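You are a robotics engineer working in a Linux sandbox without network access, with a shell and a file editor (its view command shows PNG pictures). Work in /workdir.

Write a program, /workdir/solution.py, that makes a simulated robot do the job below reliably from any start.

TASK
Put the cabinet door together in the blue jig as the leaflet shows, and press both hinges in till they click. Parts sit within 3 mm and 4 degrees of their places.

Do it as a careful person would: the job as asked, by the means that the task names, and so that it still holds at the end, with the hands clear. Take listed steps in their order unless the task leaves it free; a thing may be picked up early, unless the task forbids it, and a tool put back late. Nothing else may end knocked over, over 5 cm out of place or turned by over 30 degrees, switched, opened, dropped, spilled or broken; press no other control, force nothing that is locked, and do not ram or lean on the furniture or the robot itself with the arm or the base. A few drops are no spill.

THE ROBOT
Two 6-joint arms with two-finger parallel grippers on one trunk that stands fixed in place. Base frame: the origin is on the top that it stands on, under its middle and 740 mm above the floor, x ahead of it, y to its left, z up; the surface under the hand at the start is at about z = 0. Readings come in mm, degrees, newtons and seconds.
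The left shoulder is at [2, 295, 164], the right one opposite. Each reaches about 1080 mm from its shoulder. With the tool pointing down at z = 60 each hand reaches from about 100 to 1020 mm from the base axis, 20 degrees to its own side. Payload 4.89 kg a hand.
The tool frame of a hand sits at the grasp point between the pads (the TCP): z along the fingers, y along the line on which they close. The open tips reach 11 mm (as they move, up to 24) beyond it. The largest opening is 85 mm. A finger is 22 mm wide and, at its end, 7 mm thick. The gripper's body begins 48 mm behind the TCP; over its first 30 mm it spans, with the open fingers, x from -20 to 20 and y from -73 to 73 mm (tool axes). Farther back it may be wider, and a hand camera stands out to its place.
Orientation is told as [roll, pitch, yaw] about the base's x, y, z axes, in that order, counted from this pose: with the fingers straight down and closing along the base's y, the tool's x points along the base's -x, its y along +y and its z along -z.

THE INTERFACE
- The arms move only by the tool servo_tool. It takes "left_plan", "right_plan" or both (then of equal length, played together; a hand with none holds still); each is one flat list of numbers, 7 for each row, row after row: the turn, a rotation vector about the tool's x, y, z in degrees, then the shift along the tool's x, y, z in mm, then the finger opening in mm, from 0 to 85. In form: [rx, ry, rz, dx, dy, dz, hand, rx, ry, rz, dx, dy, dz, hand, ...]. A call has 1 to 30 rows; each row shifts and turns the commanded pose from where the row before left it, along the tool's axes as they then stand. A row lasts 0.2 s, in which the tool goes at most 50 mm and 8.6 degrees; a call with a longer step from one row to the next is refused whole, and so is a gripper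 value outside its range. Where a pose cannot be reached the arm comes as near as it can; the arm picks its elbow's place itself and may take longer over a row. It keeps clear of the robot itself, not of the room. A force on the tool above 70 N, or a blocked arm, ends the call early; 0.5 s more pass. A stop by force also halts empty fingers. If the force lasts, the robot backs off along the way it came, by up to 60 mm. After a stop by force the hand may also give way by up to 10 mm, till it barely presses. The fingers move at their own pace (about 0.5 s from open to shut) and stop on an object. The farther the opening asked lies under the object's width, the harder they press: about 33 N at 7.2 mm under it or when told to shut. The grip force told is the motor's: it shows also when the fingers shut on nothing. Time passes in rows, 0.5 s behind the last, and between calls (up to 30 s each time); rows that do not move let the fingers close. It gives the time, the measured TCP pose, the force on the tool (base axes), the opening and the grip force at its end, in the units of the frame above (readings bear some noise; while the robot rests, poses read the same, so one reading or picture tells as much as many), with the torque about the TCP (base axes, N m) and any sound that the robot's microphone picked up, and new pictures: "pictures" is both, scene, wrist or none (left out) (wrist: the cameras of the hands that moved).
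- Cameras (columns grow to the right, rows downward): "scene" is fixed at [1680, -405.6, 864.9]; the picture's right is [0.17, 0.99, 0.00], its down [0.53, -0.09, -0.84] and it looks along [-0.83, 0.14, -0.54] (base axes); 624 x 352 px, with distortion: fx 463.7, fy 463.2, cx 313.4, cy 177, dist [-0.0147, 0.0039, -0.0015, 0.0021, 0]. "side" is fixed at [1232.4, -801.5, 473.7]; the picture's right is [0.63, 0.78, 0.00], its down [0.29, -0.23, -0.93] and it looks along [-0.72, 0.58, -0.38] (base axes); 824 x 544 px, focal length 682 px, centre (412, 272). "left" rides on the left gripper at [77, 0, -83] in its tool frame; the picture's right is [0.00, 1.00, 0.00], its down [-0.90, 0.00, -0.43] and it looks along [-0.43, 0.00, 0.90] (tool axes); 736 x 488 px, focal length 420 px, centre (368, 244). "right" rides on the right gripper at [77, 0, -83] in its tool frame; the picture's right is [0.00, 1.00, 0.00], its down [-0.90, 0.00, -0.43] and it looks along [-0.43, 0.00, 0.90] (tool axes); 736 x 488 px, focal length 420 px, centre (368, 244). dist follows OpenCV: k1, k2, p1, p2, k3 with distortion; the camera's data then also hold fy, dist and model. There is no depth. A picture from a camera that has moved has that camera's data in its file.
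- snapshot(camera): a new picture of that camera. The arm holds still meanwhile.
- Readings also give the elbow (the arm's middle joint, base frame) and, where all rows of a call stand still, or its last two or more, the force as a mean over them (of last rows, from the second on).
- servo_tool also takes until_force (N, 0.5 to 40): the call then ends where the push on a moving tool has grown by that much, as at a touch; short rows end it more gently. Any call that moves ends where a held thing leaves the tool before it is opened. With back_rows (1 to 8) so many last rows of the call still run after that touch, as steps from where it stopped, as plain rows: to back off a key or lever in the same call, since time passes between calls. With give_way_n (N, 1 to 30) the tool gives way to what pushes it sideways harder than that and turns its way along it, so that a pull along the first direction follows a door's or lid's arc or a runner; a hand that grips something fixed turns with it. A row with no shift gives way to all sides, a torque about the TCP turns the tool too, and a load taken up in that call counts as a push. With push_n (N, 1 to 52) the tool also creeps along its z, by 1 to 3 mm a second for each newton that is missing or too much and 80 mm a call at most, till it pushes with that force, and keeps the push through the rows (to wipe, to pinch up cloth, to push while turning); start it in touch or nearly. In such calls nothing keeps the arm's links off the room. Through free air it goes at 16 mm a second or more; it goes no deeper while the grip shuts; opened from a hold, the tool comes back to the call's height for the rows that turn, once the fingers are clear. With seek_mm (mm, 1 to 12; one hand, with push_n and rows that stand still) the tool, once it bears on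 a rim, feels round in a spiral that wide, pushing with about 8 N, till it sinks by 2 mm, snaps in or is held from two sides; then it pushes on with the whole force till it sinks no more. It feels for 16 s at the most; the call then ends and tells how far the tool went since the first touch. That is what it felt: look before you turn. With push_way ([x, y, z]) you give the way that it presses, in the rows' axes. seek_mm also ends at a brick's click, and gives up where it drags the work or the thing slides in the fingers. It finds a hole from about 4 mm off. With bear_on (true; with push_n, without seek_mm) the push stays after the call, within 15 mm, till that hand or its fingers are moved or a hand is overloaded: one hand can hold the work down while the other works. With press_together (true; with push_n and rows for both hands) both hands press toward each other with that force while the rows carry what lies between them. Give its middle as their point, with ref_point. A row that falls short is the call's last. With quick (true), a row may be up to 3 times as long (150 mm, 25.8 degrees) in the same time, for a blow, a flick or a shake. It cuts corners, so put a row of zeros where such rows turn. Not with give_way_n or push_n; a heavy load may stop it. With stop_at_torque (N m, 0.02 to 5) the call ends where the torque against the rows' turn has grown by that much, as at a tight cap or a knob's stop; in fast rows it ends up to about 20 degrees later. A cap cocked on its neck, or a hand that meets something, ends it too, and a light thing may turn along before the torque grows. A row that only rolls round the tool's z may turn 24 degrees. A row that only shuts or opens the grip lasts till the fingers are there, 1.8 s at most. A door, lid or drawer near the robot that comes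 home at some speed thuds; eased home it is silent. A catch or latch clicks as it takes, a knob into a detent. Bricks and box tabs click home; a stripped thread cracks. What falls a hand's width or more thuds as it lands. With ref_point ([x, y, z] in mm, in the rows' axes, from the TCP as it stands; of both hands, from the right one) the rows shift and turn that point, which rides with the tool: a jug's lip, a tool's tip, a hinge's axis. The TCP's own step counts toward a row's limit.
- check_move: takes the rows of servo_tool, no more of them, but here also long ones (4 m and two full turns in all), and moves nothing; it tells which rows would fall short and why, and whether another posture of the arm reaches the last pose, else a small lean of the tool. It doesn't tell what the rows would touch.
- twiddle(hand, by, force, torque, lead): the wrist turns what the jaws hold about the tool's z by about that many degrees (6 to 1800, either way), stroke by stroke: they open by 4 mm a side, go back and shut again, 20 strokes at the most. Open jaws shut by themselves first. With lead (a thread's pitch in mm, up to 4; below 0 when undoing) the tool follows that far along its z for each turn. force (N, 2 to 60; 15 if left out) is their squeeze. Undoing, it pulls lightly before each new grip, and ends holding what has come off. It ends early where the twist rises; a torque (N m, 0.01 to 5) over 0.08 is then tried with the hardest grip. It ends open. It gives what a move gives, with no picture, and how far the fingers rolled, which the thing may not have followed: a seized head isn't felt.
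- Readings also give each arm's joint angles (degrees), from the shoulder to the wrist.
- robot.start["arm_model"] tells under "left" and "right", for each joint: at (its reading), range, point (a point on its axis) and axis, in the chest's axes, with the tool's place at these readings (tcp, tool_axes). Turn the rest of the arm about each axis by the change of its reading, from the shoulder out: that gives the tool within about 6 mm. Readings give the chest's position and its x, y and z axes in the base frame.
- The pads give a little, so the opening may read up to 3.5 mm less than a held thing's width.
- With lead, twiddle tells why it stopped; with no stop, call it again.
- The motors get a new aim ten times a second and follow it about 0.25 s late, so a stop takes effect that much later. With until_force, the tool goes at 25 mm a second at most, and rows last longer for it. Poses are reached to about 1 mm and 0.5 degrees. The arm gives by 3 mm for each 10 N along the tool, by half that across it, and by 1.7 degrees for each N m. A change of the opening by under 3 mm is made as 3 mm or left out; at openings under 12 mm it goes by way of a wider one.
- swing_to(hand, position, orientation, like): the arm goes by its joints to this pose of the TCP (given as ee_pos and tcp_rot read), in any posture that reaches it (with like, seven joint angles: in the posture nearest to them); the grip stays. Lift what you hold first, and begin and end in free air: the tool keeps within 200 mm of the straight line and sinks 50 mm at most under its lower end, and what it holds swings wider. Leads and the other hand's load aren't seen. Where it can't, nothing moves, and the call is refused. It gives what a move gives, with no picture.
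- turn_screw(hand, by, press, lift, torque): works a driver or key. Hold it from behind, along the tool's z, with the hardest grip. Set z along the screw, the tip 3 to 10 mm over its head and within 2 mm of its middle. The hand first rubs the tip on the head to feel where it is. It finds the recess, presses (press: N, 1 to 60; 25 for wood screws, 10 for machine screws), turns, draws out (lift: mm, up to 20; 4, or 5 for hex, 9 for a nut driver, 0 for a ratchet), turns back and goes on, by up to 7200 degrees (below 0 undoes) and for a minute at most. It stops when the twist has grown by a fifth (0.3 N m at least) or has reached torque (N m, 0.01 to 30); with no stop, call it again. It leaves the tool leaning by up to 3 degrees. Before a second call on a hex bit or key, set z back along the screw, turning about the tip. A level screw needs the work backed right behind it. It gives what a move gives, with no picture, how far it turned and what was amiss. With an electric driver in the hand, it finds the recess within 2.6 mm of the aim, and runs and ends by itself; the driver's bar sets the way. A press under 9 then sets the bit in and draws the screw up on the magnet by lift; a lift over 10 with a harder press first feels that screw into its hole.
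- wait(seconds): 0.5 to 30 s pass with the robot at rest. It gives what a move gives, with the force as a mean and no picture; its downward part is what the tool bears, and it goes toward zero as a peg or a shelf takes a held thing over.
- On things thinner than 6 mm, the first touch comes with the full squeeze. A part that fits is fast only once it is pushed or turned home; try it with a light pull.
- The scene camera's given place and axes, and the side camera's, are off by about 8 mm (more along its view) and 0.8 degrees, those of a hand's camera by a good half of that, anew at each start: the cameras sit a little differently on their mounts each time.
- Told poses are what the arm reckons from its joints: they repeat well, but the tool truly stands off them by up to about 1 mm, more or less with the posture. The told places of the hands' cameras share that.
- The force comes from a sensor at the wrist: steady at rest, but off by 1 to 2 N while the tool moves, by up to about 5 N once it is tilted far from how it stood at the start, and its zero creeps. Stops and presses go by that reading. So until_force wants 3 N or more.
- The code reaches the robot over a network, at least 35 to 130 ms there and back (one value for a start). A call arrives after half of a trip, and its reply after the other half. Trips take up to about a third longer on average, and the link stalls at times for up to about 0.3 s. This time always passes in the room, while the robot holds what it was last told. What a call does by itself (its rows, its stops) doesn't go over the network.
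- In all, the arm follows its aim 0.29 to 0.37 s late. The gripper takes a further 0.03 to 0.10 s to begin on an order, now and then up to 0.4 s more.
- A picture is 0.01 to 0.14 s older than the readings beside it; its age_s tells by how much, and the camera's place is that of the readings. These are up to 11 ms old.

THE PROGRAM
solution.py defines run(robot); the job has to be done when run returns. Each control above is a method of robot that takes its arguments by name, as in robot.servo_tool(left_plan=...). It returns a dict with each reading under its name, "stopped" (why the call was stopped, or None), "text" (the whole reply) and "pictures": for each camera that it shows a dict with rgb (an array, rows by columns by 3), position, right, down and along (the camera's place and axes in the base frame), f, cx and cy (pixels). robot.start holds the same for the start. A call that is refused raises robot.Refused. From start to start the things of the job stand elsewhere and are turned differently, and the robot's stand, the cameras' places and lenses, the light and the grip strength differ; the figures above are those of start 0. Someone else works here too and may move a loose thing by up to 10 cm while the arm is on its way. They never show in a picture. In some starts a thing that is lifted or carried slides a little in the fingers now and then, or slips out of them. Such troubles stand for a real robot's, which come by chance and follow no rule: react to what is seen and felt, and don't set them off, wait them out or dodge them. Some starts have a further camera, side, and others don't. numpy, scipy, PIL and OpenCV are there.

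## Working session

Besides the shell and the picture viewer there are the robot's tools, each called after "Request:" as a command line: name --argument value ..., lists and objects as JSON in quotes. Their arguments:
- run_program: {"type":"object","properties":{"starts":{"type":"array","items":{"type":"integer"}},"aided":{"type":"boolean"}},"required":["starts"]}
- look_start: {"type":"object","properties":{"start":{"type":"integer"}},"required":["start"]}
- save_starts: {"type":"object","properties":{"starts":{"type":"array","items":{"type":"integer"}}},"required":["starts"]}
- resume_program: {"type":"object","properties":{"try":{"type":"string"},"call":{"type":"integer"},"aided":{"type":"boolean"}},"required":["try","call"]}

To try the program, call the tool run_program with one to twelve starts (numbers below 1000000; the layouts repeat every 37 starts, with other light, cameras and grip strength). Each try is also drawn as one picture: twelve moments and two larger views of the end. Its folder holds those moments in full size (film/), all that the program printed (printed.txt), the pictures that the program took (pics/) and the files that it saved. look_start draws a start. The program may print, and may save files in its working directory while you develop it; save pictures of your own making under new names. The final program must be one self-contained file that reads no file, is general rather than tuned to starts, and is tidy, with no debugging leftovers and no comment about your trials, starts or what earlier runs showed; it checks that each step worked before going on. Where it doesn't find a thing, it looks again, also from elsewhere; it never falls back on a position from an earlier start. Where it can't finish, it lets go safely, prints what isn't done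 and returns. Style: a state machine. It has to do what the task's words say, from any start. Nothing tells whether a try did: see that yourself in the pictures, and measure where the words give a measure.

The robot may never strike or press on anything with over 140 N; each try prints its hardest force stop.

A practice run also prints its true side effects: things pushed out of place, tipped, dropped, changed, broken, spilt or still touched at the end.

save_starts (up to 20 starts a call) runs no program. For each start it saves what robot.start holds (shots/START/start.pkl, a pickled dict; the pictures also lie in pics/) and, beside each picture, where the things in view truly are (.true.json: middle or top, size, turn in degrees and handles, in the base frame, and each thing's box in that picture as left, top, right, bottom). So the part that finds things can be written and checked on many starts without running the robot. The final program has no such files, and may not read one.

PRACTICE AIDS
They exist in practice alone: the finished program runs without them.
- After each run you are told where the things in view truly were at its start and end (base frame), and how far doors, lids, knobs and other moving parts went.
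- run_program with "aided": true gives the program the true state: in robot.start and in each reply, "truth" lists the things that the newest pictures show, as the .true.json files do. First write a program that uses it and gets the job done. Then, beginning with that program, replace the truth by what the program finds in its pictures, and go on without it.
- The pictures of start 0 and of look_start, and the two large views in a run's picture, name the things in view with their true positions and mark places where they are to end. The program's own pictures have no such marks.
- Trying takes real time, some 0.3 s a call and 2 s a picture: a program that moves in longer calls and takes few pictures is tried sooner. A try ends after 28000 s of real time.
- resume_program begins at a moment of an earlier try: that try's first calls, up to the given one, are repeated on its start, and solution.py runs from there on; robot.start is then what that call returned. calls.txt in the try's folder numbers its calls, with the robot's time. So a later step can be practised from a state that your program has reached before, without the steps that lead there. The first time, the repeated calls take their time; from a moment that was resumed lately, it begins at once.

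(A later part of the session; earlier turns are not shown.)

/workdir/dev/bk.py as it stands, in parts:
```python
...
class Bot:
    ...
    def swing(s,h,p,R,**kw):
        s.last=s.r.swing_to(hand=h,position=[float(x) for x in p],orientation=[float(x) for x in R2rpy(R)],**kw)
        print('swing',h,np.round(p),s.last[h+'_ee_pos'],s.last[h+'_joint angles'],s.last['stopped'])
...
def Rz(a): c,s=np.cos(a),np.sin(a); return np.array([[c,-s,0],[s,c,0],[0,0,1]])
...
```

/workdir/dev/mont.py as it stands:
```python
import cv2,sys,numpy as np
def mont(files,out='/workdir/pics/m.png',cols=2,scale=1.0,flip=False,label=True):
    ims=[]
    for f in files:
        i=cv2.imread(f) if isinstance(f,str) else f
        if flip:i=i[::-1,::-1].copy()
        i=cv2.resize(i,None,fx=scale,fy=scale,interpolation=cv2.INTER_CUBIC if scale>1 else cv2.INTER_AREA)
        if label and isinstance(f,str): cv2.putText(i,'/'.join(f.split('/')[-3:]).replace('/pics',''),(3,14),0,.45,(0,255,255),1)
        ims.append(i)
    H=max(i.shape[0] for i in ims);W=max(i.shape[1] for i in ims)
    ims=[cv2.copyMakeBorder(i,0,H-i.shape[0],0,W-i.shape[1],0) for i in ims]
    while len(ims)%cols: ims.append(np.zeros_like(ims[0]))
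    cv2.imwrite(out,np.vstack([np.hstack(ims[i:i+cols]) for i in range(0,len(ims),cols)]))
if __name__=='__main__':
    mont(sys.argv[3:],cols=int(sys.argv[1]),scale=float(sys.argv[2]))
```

Request:
run_program --starts '[22]'

```text
start 22: the program ran to its end; ended at 47 s after 36 calls; force stops 0; side effects: none; picture: runs/004_start22/film.png
truly, at the start (base frame, mm): plain stile middle [575.0, -146.0, 41.0], turned 135.0 degrees; tenoned rail middle [715.0, -395.0, 22.0], turned -132.0 degrees; tenoned rail middle [938.0, -414.0, 17.0], turned -139.0 degrees; door panel middle [297.0, -7.0, 74.0], turned 135.0 degrees; bored stile middle [622.0, -99.0, 41.0], turned -45.0 degrees; press-in hinge middle [429.0, 40.0, 29.0], turned -45.0 degrees; press-in hinge middle [365.0, 104.0, 29.0], turned -45.0 degrees; door jig middle [484.0, -237.0, 119.0], turned 135.0 degrees; door leaflet middle [579.0, -649.0, 133.0], turned 140.0 degrees; door kit board middle [534.0, -187.0, 17.0], turned 135.0 degrees
truly, at the end (base frame, mm): plain stile middle [575.0, -146.0, 41.0], turned 135.0 degrees; tenoned rail middle [715.0, -395.0, 22.0], turned -132.0 degrees; tenoned rail middle [938.0, -414.0, 17.0], turned -139.0 degrees; door panel middle [297.0, -7.0, 74.0], turned 135.0 degrees; bored stile middle [622.0, -99.0, 41.0], turned -45.0 degrees; press-in hinge middle [429.0, 40.0, 29.0], turned -45.0 degrees; press-in hinge middle [365.0, 104.0, 29.0], turned -45.0 degrees; door kit board middle [534.0, -187.0, 17.0], turned 135.0 degrees; door jig middle [484.0, -237.0, 119.0], turned 135.0 degrees; door leaflet middle [579.0, -649.0, 133.0], turned 140.0 degrees; carton leaflet middle [296.0, -687.0, 133.0], turned -45.0 degrees
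.0, 58.7, 81.8, 109.0, -40.8] t 16.4
no ik right (-275, -100, 220) (-275, 10, 20)
no ik right (-120, -250, 330) (-100, 0, 60)
no ik right (-120, -300, 260) (-100, -60, 60)
no ik right (-90, -300, 200) (-90, -120, 50)
no ik right (-120, -250, 400) (-100, 0, 60)
go right [ 596.2 -239.2  222.1] err [-0.7 -0.   1.1] [-0.3  0.   0.2] F [0.4, 0.1, 0.5] op 85.2 stop None J [14.7, 23.5, 0.0, 79.4, 81.5, 113.1, -23.2] t 18.2
go right [ 536.8 -184.2  142. ] err [0.9 0.2 0.3] [ 0.3  0.1 -0. ] F [-0.3, -0.1, 0.1] op 85.2 stop None J [16.9, 22.9, 0.0, 90.6, 90.7, 101.3, -25.9] t 19.6
go right [ 536.8 -184.2  342. ] err [-0.1  0.2  0.3] [ 0.1 -0.   0.2] F [0.0, 0.0, 0.2] op 85.2 stop None J [17.1, 18.3, 0.0, 67.0, 62.6, 101.5, -25.8] t 21.5
go right [ 450 -500  450] err [-1.1  1.1  1. ] [ 0.1  0.1 -0. ] F [-0.4, 0.1, 0.6] op 85.2 stop None J [-17.6, -4.4, 0.0, 79.1, 62.2, 112.2, -60.3] t 23.9
go left [487.3 -92.3 372. ] err [-0.6  0.1 -0.6] [ 0.3  0.2 -0.1] F [-2.7, -0.1, -2.6] op 85.2 stop None J [29.7, 22.9, 0.0, 60.1, 75.4, 65.8, 73.1] t 26.6
no ik left (100, 0, 480) (100, 0, 0)
go left [483.5  44.  251.4] err [ 0.8 -0.7 -1.1] [-0.3 -0.1 -0. ] F [-7.0, -1.5, -3.6] op 85.2 stop None J [6.2, 12.0, 0.0, 101.2, 83.1, 36.6, 21.5] t 29.4
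go left [416.6  91.6 142. ] err [ 0.2 -0.4  0.8] [-0.1 -0.2 -0. ] F [-2.4, -0.3, -2.2] op 85.2 stop None J [15.2, 6.4, 0.0, 114.6, 108.0, 68.2, 57.6] t 32.1
go left [418.8  93.8  77. ] err [-0.5  0.3 -0. ] [ 0.1  0.2 -0.1] F [-1.9, -0.3, -1.1] op 85.2 stop None J [17.8, 11.3, 0.0, 120.1, 122.5, 73.9, 61.5] t 33.3
go left [347.7 112.5  67.6] err [ 0.3 -0.2  0.6] [-0.3 -0.1  0.1] F [-1.8, -3.2, 0.8] op 85.2 stop None J [19.0, 7.3, 0.0, 157.0, 197.7, 74.9, 158.7] t 36.7
go left [316.6 143.6  61.6] err [ 27.9 -27.5   5.4] [14.9 14.9 -0. ] F [-2.2, -3.2, 1.4] op 85.2 stop None J [17.7, 9.6, 0.0, 159.1, 203.9, 73.4, 158.0] t 37.8
go left [417.6  51.6  98.1] err [ 0.4 -0.8 -0.2] [ 0.1  0.  -0.1] F [-4.4, -4.6, 1.6] op 85.2 stop None J [20.0, 41.6, 0.0, 148.0, 256.3, 68.1, 166.9] t 39.6
go left [431.8 135.1  65.9] err [-0.1  0.4  0.8] [-0.1 -0.1 -0. ] F [-7.2, -0.4, -4.5] op 85.2 stop None J [-0.6, 28.9, 0.0, 107.9, 78.8, 50.3, 21.5] t 43.0
go left [424.8 128.  200.7] err [-0.4  0.2  0.2] [ 0.3 -0.2  0.3] F [-7.1, -0.7, -5.1] op 85.2 stop None J [-0.5, 19.4, 0.0, 100.5, 55.6, 48.2, 17.8] t 44.5
go left [639.   46.  165.1] err [-0.5 -1.6 -1.6] [ 0.2  0.3 -0.4] F [-7.9, -0.7, -5.6] op 85.2 stop None J [5.6, 53.4, 0.0, 51.6, 37.4, 40.7, 11.8] t 46.5
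```

```bash
cd /workdir; ls runs/004_start22/pics/*.png | xargs -n1 basename | tr '\n' ' '; python3 dev/mont.py 3 0.87 $(ls runs/004_start22/pics/*.png | grep -v 000_ | head -9)
```

```text
000_left.png 000_right.png 000_scene.png 000_side.png 003_right.png 006_right.png 009_right.png 011_right.png 014_right.png 016_right.png 018_right.png 022_left.png 025_left.png 027_left.png 029_left.png 032_left.png 034_left.png 036_left.png 039_left.png 041_left.png 043_left.png 
```

View /workdir/pics/m.png

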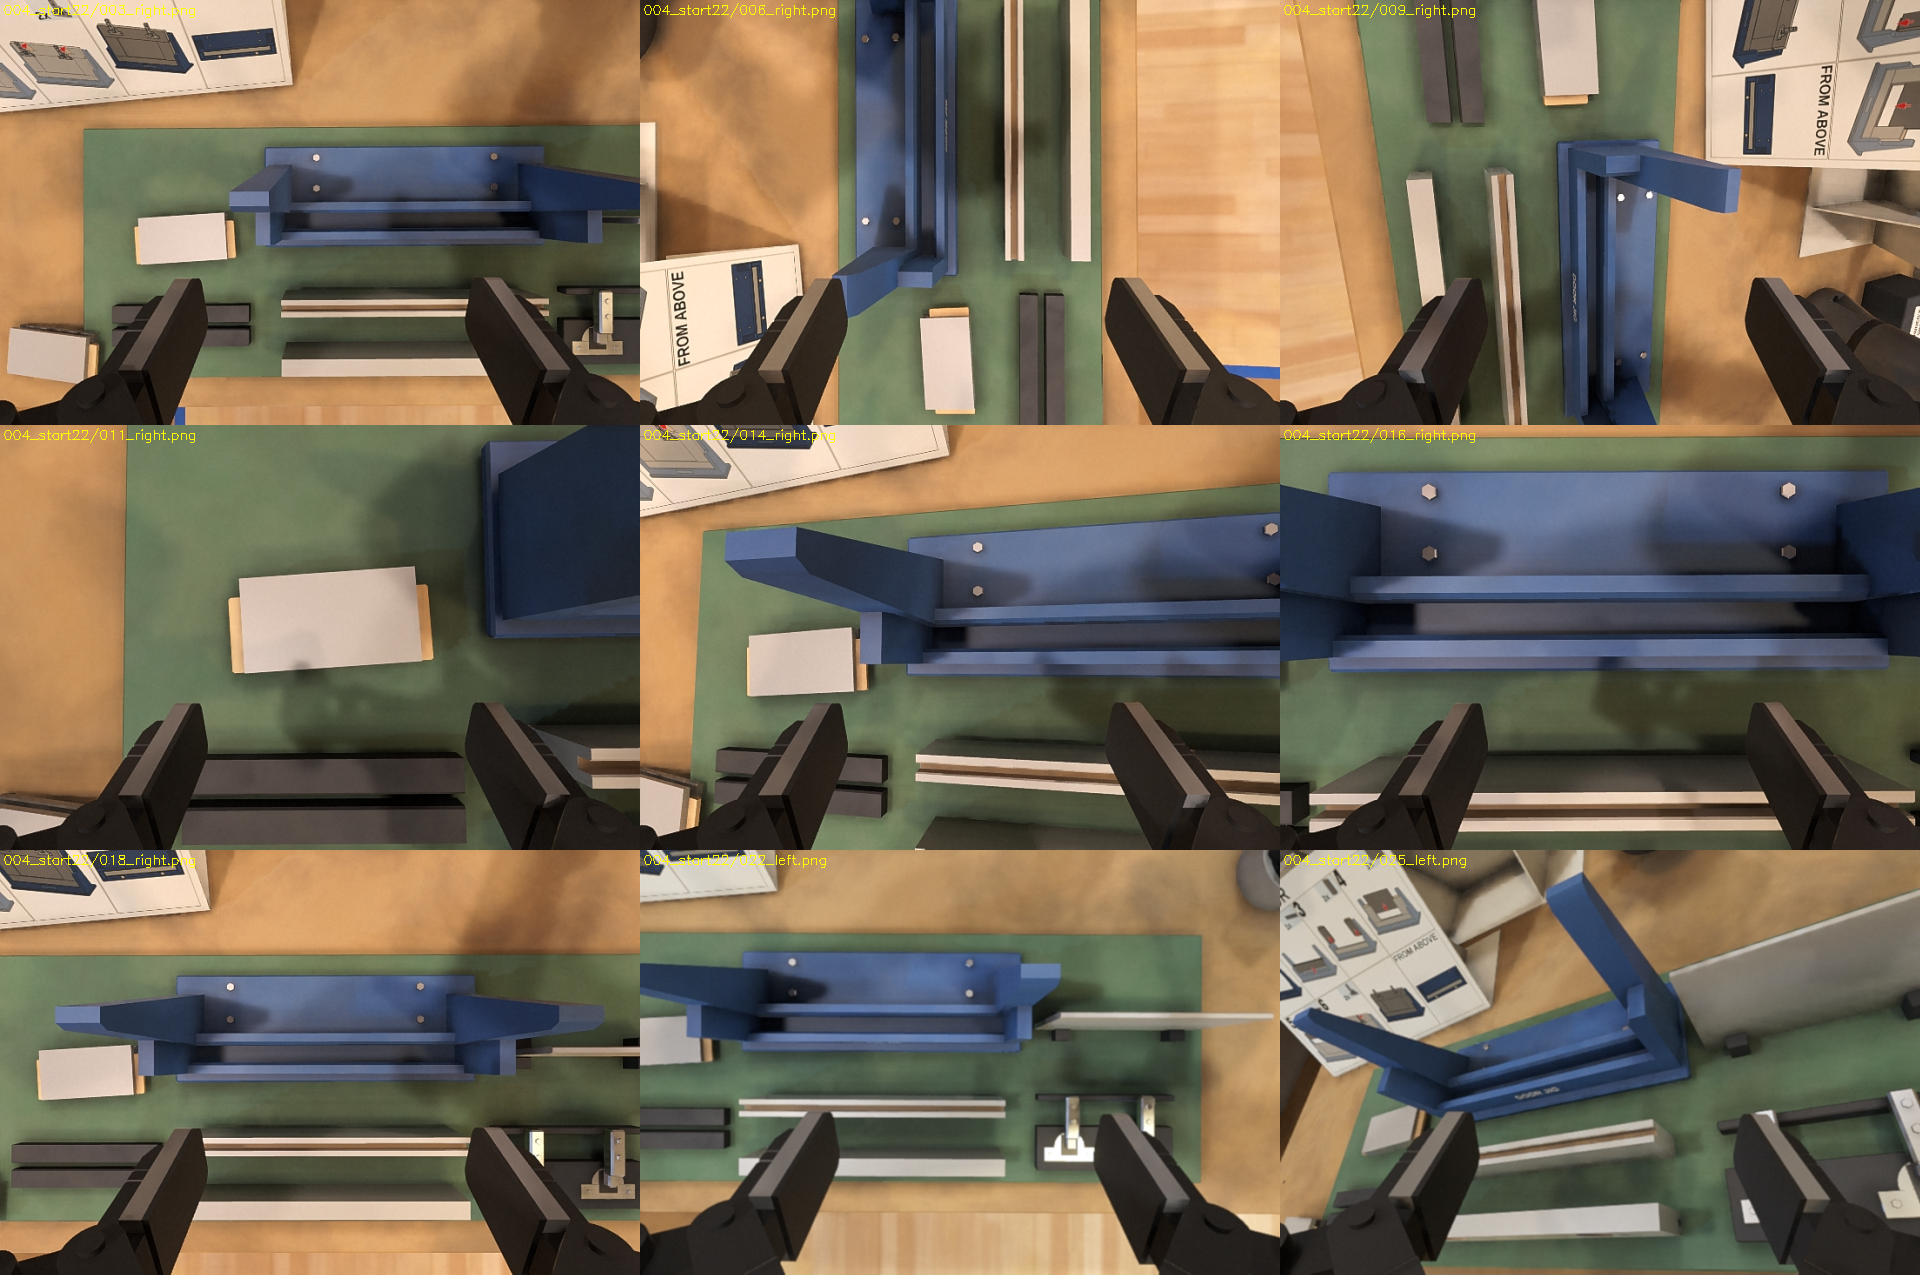

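```bash
cd /workdir; python3 -c "
import sys,glob;sys.path.insert(0,'dev')
from mont import *
f=[x for x in sorted(glob.glob('runs/004_start22/pics/*.png')) if '000_' not in x][9:]
mont(f,out='pics/m2.png',cols=3,scale=.87)"
```

```text
(no output)
```

View /workdir/pics/m2.png

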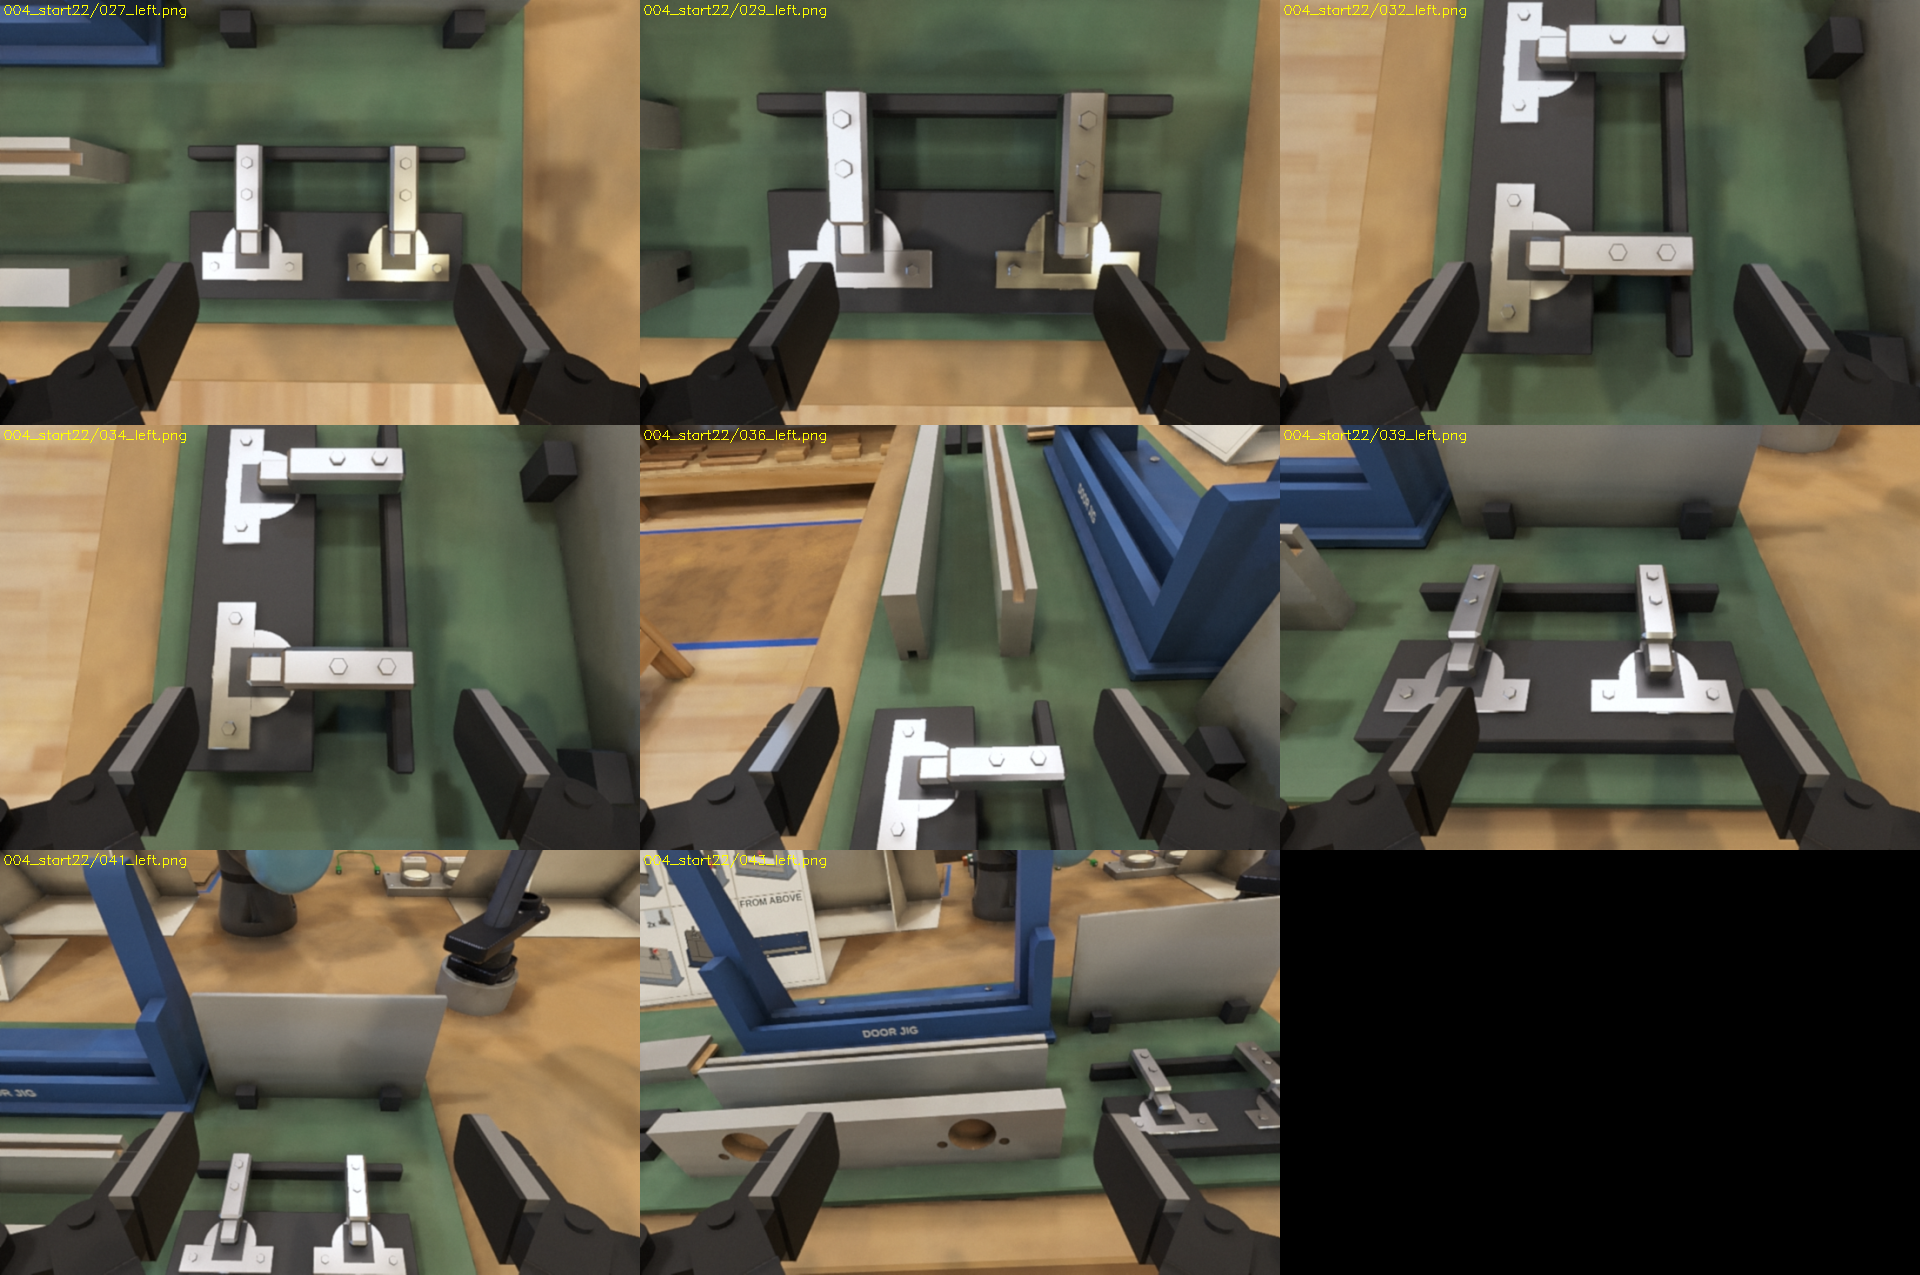

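```bash
cd /workdir; cat > dev/meas.py <<'E'
"""dev only: parametric shape measurement"""
import numpy as np,cv2,json,glob,itertools
from scipy.spatial import ConvexHull
from bk import *
def T4(R=np.eye(3),p=(0,0,0)):
    T=np.eye(4);T[:3,:3]=R;T[:3,3]=p;return T
def ex(d): return T4(Rot.from_rotvec(np.radians(d[3:])).as_matrix(),d[:3])
def ap(T,P): return P@T[:3,:3].T+T[:3,3]
def box(x,y,z): return np.array(list(itertools.product(x,y,z)),float)
def prism(ax,rng,poly): return np.array([np.insert(np.array(p,float),ax,r) for r in rng for p in poly])
def topo(V):
    h=ConvexHull(V);E=[]
    for i,s in enumerate(h.simplices):
        for k,j in enumerate(h.neighbors[i]):
            if j>i and h.equations[i,:3]@h.equations[j,:3]<0.96: E.append(np.delete(s,k))
    return np.unique(h.equations.round(6),axis=0),E
def inside(P,planes,m=0): return np.any([(P@e[:,:3].T+e[:,3]<m).all(-1) for e in planes],0)
def blocked(o,P,planes,m=.15):
    b=np.zeros(len(P),bool);D=P-o
    for e in planes:
        den=D@e[:,:3].T;num=-(e[:,:3]@o+e[:,3]+m);t=num/np.where(abs(den)<1e-9,1e-9,den)
        b|=np.where(den<0,t,0).max(1).clip(0)<np.where(den>=0,t,1).min(1).clip(None,1)
    return b
class Vw:
    def __init__(s,f):
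        s.name=f;j=json.load(open(f[:-4]+'.json'));s.im=cv2.imread(f);s.f=j['f'];s.c=np.array([j['cx'],j['cy']])-.5
        R=np.array([j['right'],j['down'],j['along']]).T;s.T=T4(Rot.from_matrix(R).as_matrix(),j['position']);s.hand=f[:-4].split('_')[-1]
        s.g=cv2.GaussianBlur(s.im.astype(np.float32),(0,0),.7)
        s.mask=np.ones(s.im.shape[:2],np.uint8)
        for poly in([(195,315),(245,315),(245,385),(200,488),(0,488),(0,440),(130,390)],[(530,295),(585,295),(736,430),(736,488),(570,488),(520,380)]):cv2.fillPoly(s.mask,[np.array(poly)],0)
    def px(s,T,P):
        X=(P-T[:3,3])@T[:3,:3];return X[:,:2]/np.maximum(X[:,2:],1)*s.f+s.c
def sample(solids,step=4):
    tp=[topo(V) for V in solids];planes=[t[0] for t in tp];I=[];off=0
    for V,(pl,E) in zip(solids,tp):
        for a,b in E:
            L=np.linalg.norm(V[a]-V[b]);n=max(1,int(L/step))
            I+=[(a+off,b+off,(k+.5)/n) for k in range(n)]
        off+=len(V)
    I=np.array(I);V=np.vstack(solids);a,b,t=I[:,0].astype(int),I[:,1].astype(int),I[:,2:]
    P=V[a]*(1-t)+V[b]*t;d=V[b]-V[a];d/=np.linalg.norm(d,axis=1)[:,None]
    e1=np.cross(d,[.31,.57,.76]);e1/=np.linalg.norm(e1,axis=1)[:,None];e2=np.cross(d,e1)
    an=np.arange(24)*np.pi/12+.1
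    fr=inside(P[:,None]+.1*(e1[:,None]*np.cos(an)[:,None]+e2[:,None]*np.sin(an)[:,None]),planes).mean(1)
    k=(abs(fr-.5)>.02)&(fr<.95)
    return a[k],b[k],t[k],d[k],planes
def match(v,uv,tg,rng):
    n=np.c_[-tg[:,1],tg[:,0]];o=np.arange(-rng-1,rng+1.01,.5);pr=0
    for k in(-2,0,2):
        q=(uv[:,None]+o[:,None]*n[:,None]+k*tg[:,None]).astype(np.float32);pr=pr+cv2.remap(v.g,q[...,0],q[...,1],cv2.INTER_CUBIC)/3
    g=np.linalg.norm(pr[:,2:]-pr[:,:-2],axis=2);o=o[1:-1]
    pk=(g[:,1:-1]>=g[:,2:])&(g[:,1:-1]>g[:,:-2])&(g[:,1:-1]>3)
    sc=pk*np.sqrt(g[:,1:-1])*np.exp(-.5*(o[1:-1]/(rng*.6))**2);i=sc.argmax(1)+1;r=np.arange(len(uv))
    d=o[i]+.25*(g[r,i-1]-g[r,i+1])/np.minimum(g[r,i-1]-2*g[r,i]+g[r,i+1],-1e-6)
    return n,d,(sc.max(1)>0)*np.minimum(g[r,i]/15,1)
def visible(v,T,P,planes):
    uv=v.px(T,P);H,W=v.mask.shape;k=(uv[:,0]>4)&(uv[:,0]<W-5)&(uv[:,1]>4)&(uv[:,1]<H-5)&((P-T[:3,3])@T[:3,2]>20)
    k[k]=v.mask[uv[k,1].astype(int),uv[k,0].astype(int)]>0
    k[k]=~blocked(T[:3,3],P[k],planes);return k
def fit(views,build,par,free,rngs,step=4,sv=(.5,.08),verbose=True):
    """par: dict; cams in par['C'+hand+i]; per view offsets v.d"""
    for v in views:
        if not hasattr(v,'d'):v.d=np.zeros(6)
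    cam=lambda v,p:v.T@ex(np.array([p.get(f'C{v.hand}{i}',0) for i in range(6)]))@ex(v.d)
    for rng in rngs:
        S=build(par);a,b,t,d,planes=sample(S,step);pts=lambda p:(lambda V:V[a]*(1-t)+V[b]*t)(np.vstack(build(p)))
        P=pts(par);dP={k:(pts({**par,k:par.get(k,0)+.01})-P)/.01 for k in free if k[0]!='C'}
        nf=len(free);N=nf+6*len(views);H=np.zeros((N,N));g=np.zeros(N);rs=[]
        for iv,v in enumerate(views):
            T=cam(v,par);k=visible(v,T,P,planes)
            if k.sum()<3:continue
            uv=v.px(T,P[k]);tg=v.px(T,P[k]+d[k]*.1)-uv;ln=np.linalg.norm(tg,axis=1);tg/=ln[:,None]
            n,r,w=match(v,uv,tg,rng);X=(P[k]-T[:3,3])@T[:3,:3];w=w*(ln>.03*v.f/X[:,2])
            G=np.c_[n,-(n*X[:,:2]).sum(1)/X[:,2]]*v.f/X[:,2:];Jc=np.c_[-G,-np.cross(X,G)*np.pi/180];Gw=G@T[:3,:3].T
            J=np.zeros((k.sum(),N));J[:,nf+6*iv:nf+6*iv+6]=Jc
            for i,f in enumerate(free):
                if f[0]!='C':J[:,i]=(Gw*dP[f][k]).sum(1)
                elif f[1:-1]==v.hand:J[:,i]=Jc[:,int(f[-1])]
            w=w/(1+(r/(rng*.3))**2)*.2;H+=J.T@(J*w[:,None]);g+=J.T@(w*r);rs.append(abs(r[w>0]))
        H[range(nf),range(nf)]+=.05
        for iv,v in enumerate(views):
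            s=1/np.repeat(sv,3)**2;i=np.arange(6)+nf+6*iv;H[i,i]+=s;g[i]-=s*v.d
        x=np.linalg.solve(H,g)
        for i,f in enumerate(free):par[f]=par.get(f,0)+x[i]
        for iv,v in enumerate(views):v.d=v.d+x[nf+6*iv:nf+6*iv+6]
    sd=np.sqrt(np.diag(np.linalg.inv(H)))
    if verbose:print('med',np.median(np.concatenate(rs)).round(3),' '.join(f'{f}={par[f]:.2f}'+(f'(±{sd[i]:.1f})' if sd[i]>.5 else '') for i,f in enumerate(free)))
def overlay(v,build,par,sc=2,crop=None,step=2):
    if not hasattr(v,'d'):v.d=np.zeros(6)
    T=v.T@ex(np.array([par.get(f'C{v.hand}{i}',0) for i in range(6)]))@ex(v.d)
    S=build(par);a,b,t,d,planes=sample(S,step);V=np.vstack(S);P=V[a]*(1-t)+V[b]*t;k=visible(v,T,P,planes)
    im=cv2.resize((255*(v.im/255.)**.75).astype(np.uint8),None,fx=sc,fy=sc,interpolation=cv2.INTER_CUBIC)
    for u in (v.px(T,P[k])+.5)*sc-.5: cv2.circle(im,tuple(np.round(u*8).astype(int)),6,(0,0,255),-1,cv2.LINE_AA,3)
    if crop:im=im[int(crop[1]*sc):int(crop[3]*sc),int(crop[0]*sc):int(crop[2]*sc)]
    return im
E
cat > dev/m1.py <<'E'
from meas import *
from mont import mont
import pickle
def stile(p,up=1):
    h=28.5;g=p['gw']/2;d=p['gd']
    return [box((-150,150),(-9.5,9.5),(-h*up,(h-d)*up))]+[box((-150,150),(s*g,s*9.5),((h-d)*up,h*up)) for s in(1,-1)]
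def build(p):
    S=[box((-410,410),(-160,160),(0,12))]
    S+=[box((-175,175),(p['b0'],p['b1']),(12,p['bz']))]
    c=p['vc']
    for s in(1,-1):
        S+=[prism(0,(-p['so'],p['so']),[(c+s*p['wi'],p['bz']),(c+s*p['wo'],p['bz']),(c+s*p['wo'],p['wz']),(c+s*p['wc'],p['wz']),(c+s*p['wi'],p['wcz'])])]
        S+=[prism(1,(c-p['wo'],c+p['pi']),[(s*p['si'],p['bz']),(s*p['so'],p['bz']),(s*p['so'],p['sz']),(s*p['sc'],p['sz']),(s*p['si'],p['scz'])])]
        S+=[prism(0,(s*p['pu'],s*p['so']),[(c+p['pi'],p['bz']),(p['pb'],p['bz']),(p['pt'],p['pz']),(c+p['pc'],p['pz']),(c+p['pi'],p['pcz'])])]
        S+=[box((p['r0'],p['r1']),(p['rv']+s*p['ri'],p['rv']+s*p['ro']),(12,p['rz']))]
        for uu in (p['k0'],p['k1']): S+=[box((uu-p['kw'],uu+p['kw']),(40+s*p['ki'],40+s*p['ko']),(12,p['kz']))]
    S+=[box((p['h0'],p['h1']),(p['hv0'],p['hv1']),(12,p['hz'])),box((p['h0'],p['h1']),(p['e0'],p['e1']),(12,p['ez']))]
    S+=[s+[p['pu0'],p['pv'],40.5] for s in stile(p)]+[s+[p['bu0'],p['bv'],40.5] for s in stile(p,-1)]
    S+=[box((p['n0'],p['n1']),(p['nv']-p['nt']/2,p['nv']+p['nt']/2),(12,p['nz']))]
    T=T4(Rz(np.radians(p['yaw'])),(p['x'],p['y'],p['z']))
    return [ap(T,s) for s in S]
if __name__=='__main__':
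  par=dict(x=534,y=-187.3,z=0,yaw=135,b0=8,b1=133,bz=22,vc=40,so=167,wi=10,wo=23,wz=50,wc=14,wcz=42,pi=10,si=151,sz=125,sc=155,scz=110,pu=135,pb=115,pt=72,pz=226,pc=14,pcz=212,r0=-350,r1=-200,rv=-75,ri=3.5,ro=22,rz=26,k0=235,k1=355,kw=8,ki=3.5,ko=16,kz=34,h0=200,h1=360,hv0=-130,hv1=-80,hz=28,e0=-50,e1=-44,ez=32,gw=6.5,gd=10,pu0=0,pv=-58,bu0=0,bv=-124,n0=193.5,n1=396.5,nv=40,nt=6,nz=135)
  views=[Vw(f) for f in sorted(glob.glob('../runs/004_start22/pics/*.png')) if '000_' not in f]
  C=[f'C{h}{i}' for h in('left','right') for i in range(6)]
  fit(views,build,par,C+['x','y'],[10,10,8,6,4],sv=(.1,.02))
  pickle.dump((par,[v.d for v in views]),open('m1.pkl','wb'))
  mont([overlay(views[i],build,par,1.3) for i in(4,8,9,13,15,16)],cols=2)
E
cd dev; time python3 m1.py
```

```text
med 1.182 Cleft0=-0.55 Cleft1=0.81 Cleft2=-0.55 Cleft3=-0.35 Cleft4=-0.28 Cleft5=-0.06 Cright0=4.19 Cright1=3.09 Cright2=-1.95 Cright3=0.55 Cright4=-0.85 Cright5=0.05 x=534.98 y=-186.47
real	0m8.855s
user	0m11.463s
sys	0m0.719s
```

View /workdir/pics/m.png

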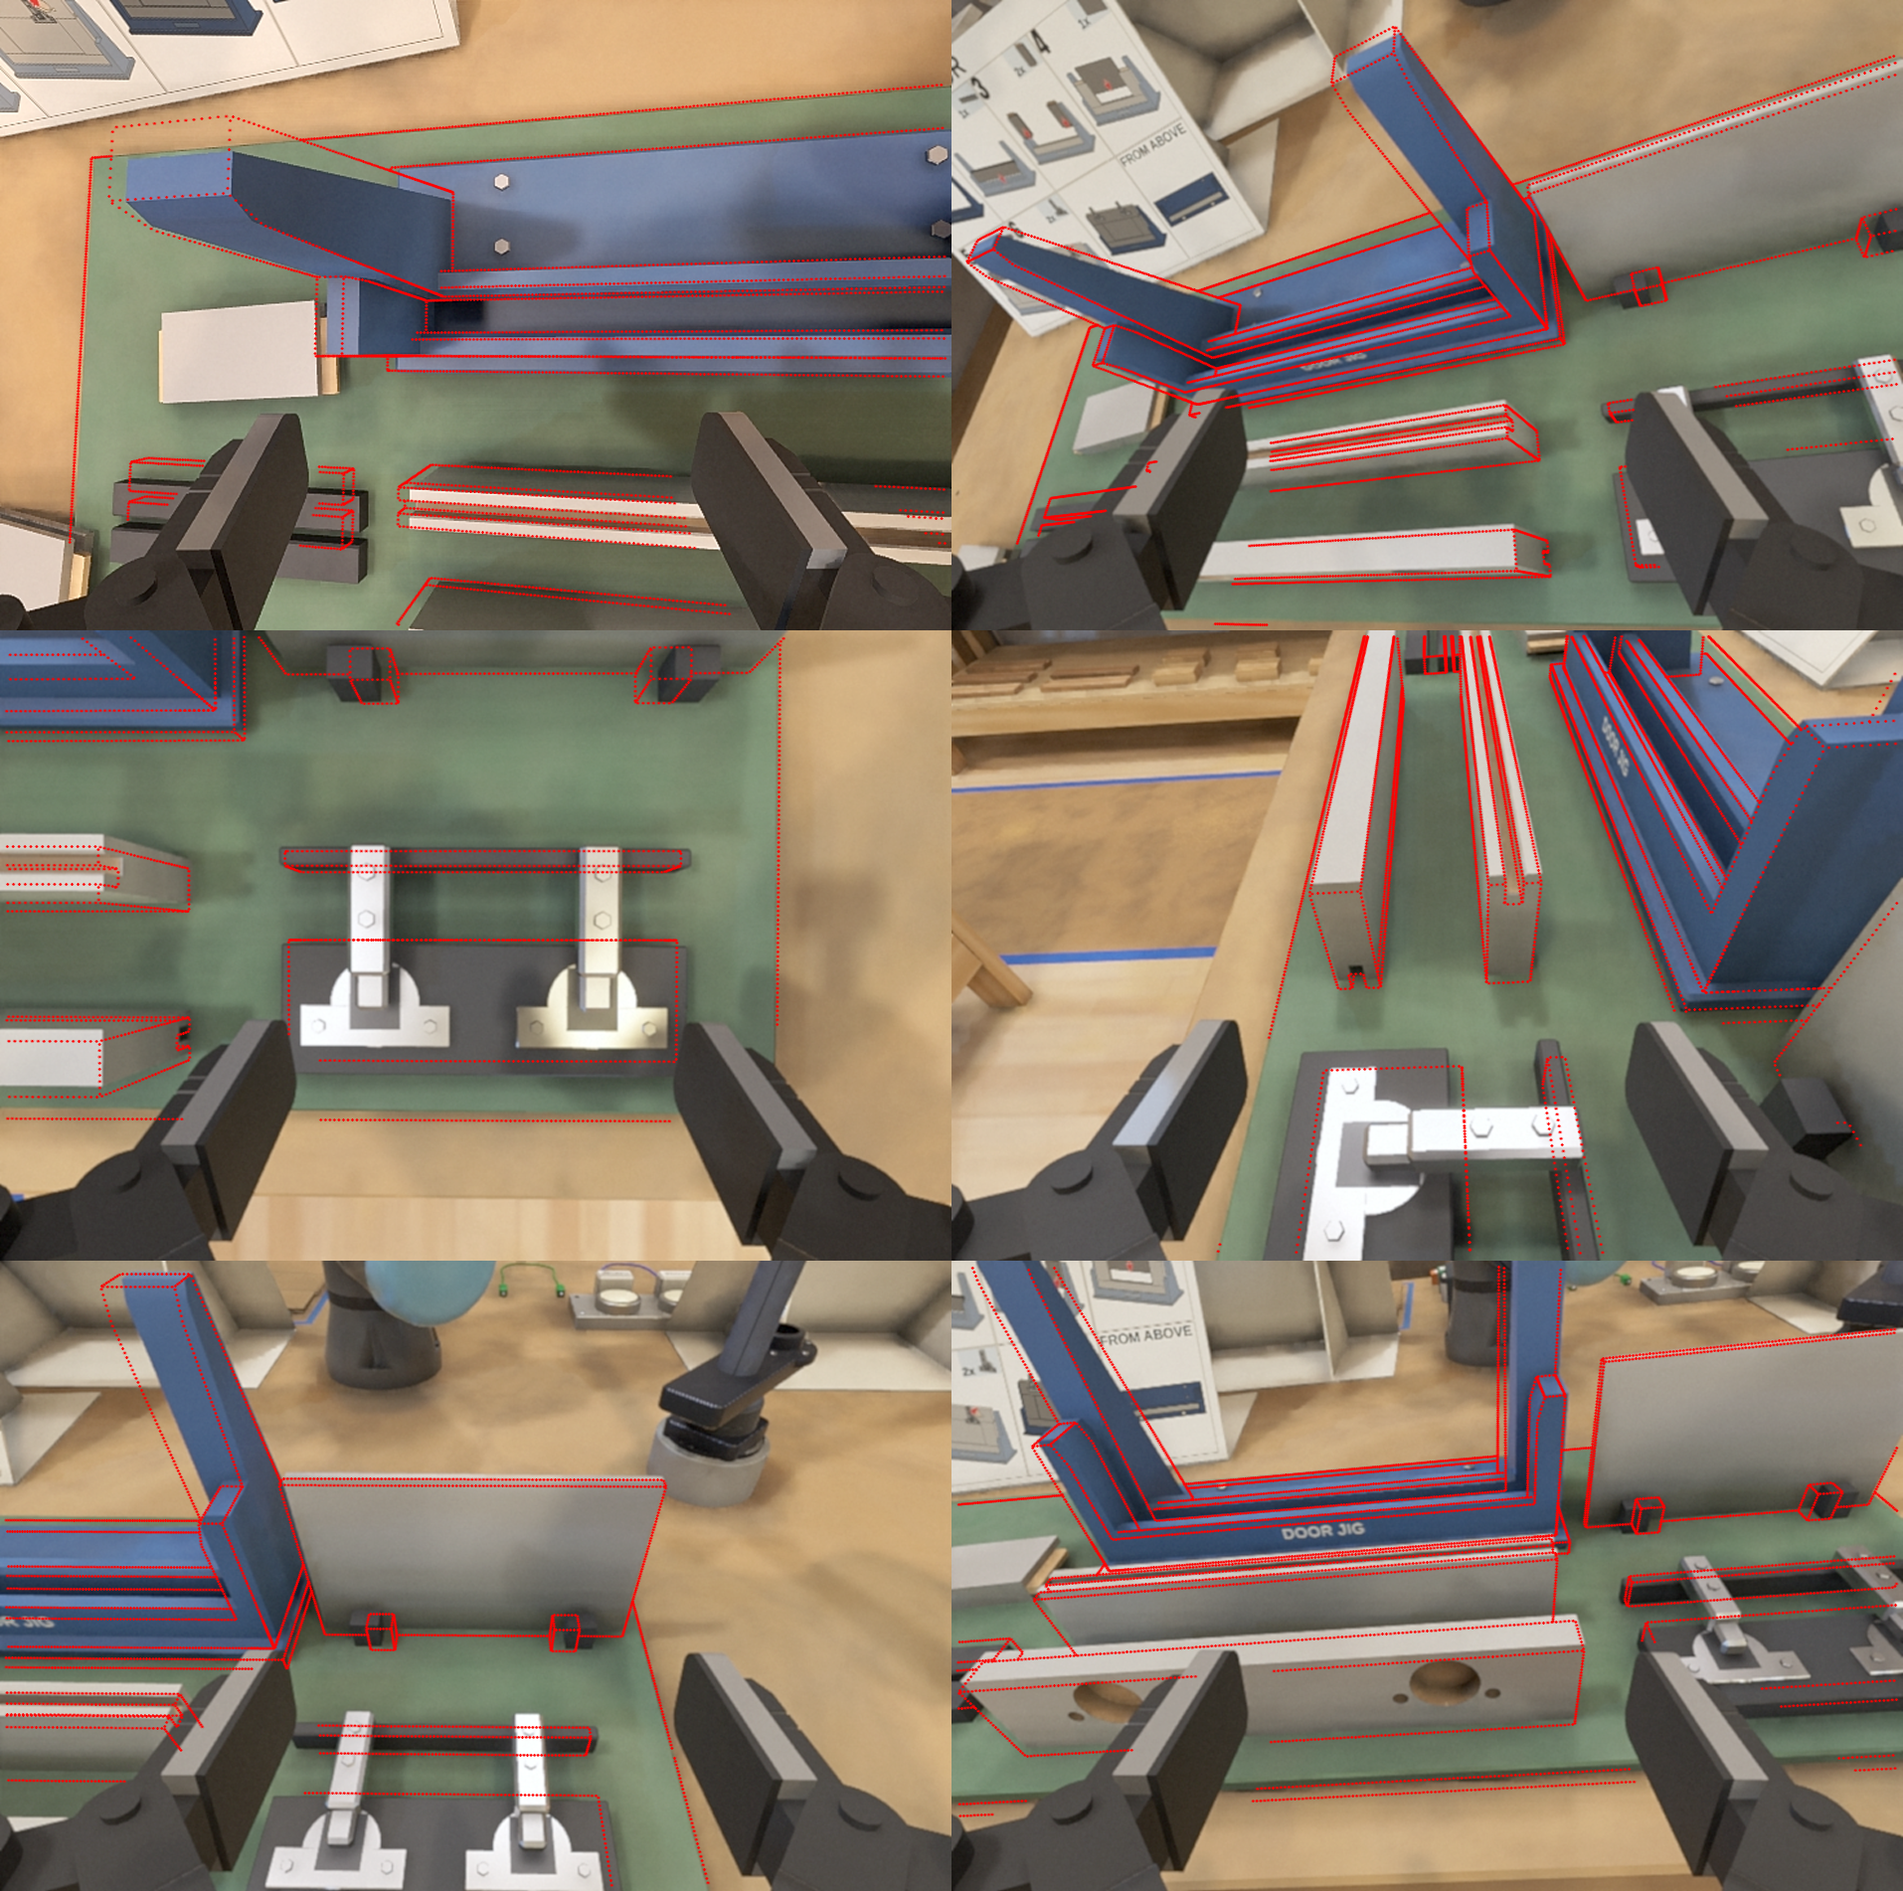

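```bash
cd /workdir/dev; cat > m1b.py <<'E'
from m1 import *
par,_=pickle.load(open('m1.pkl','rb'))
par.update(x=534.3,y=-187.3,pu=142,pt=66,pb=110,k0=225,k1=365,rv=-92,r0=-360,r1=-190,h0=197.5,h1=362.5,hv0=-134,hv1=-79,hz=26,e0=-48,e1=-42,Cright0=0,Cright4=0,Cright1=0,Cright3=0,Cleft1=3)
views=[Vw(f) for f in sorted(glob.glob('../runs/004_start22/pics/*.png')) if '000_' not in f]
C=[f'C{h}{i}' for h in('left','right') for i in range(6)]
fit(views,build,par,C,[20,20,15,15,10,10,8,8],sv=(.1,.02),step=6)
dims=[k for k in par if k[0]!='C']
fit(views,build,par,C+dims,[8,8,6,6,5,5,4,4,3,3,3,2,2],sv=(.4,.05))
pickle.dump((par,[v.d for v in views]),open('m1b.pkl','wb'))
print(np.round([v.d for v in views],1).T)
mont([overlay(views[i],build,par,1.3) for i in(4,8,9,13,15,16)],cols=2)
E
time python3 m1b.py
```

```text
med 1.104 Cleft0=-0.86 Cleft1=4.79 Cleft2=-1.56 Cleft3=0.02 Cleft4=-0.30 Cleft5=-0.44 Cright0=-4.39 Cright1=1.44 Cright2=-0.99 Cright3=0.47 Cright4=-0.29 Cright5=0.16
med 0.256 Cleft0=-1.53 Cleft1=5.46 Cleft2=-2.59 Cleft3=0.09 Cleft4=-0.24 Cleft5=-0.38 Cright0=-4.75 Cright1=1.74 Cright2=-1.11 Cright3=0.46 Cright4=-0.26 Cright5=0.21 x=534.77 y=-187.05 z=0.17 yaw=134.99 b0=9.51 b1=131.04 bz=23.97 vc=40.18 so=168.55 wi=12.75 wo=21.97 wz=52.50 wc=12.78 wcz=42.87(±4.5) pi=9.89 si=150.54 sz=124.43 sc=154.63 scz=116.18(±1.3) pu=141.17 pb=110.19 pt=64.08 pz=226.60 pc=13.89 pcz=218.22(±1.4) r0=-364.96 r1=-195.06 rv=-89.85 ri=4.73 ro=24.97 rz=27.10 k0=224.96 k1=365.47 kw=9.02 ki=3.45 ko=17.59 kz=34.00 h0=195.49 h1=365.08 hv0=-132.70 hv1=-82.58 hz=26.48 e0=-45.94 e1=-45.08 ez=29.73 gw=7.03 gd=0.42 pu0=-0.03 pv=-58.02 bu0=-0.08 bv=-124.59 n0=193.06 n1=397.18 nv=40.18 nt=4.81 nz=135.16
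[[-0.   0.2  0.2 -0.1 -0.2  0.1 -0.1  0.1 -0.2  0.2  0.2 -0.2 -0.1  0.1
   0.1  0.1 -0.2]
 [ 0.   0.1 -0.2  0.  -0.   0.2 -0.1 -0.2 -0.1 -0.2 -0.   0.1  0.2  0.1
  -0.1  0.1  0.2]
 [ 0.1 -0.1 -0.3  0.   0.   0.2  0.1 -0.1 -0.1  0.1 -0.1 -0.  -0.2  0.3
   0.  -0.1  0.2]
 [-0.  -0.  -0.   0.   0.   0.  -0.   0.   0.   0.  -0.  -0.  -0.  -0.1
  -0.  -0.   0. ]
 [ 0.  -0.   0.  -0.  -0.   0.  -0.   0.  -0.   0.   0.  -0.  -0.   0.
   0.   0.  -0. ]
 [-0.  -0.   0.   0.  -0.  -0.   0.   0.  -0.   0.   0.   0.   0.  -0.
  -0.   0.  -0. ]]
real	0m20.476s
user	0m31.736s
sys	0m0.818s
```

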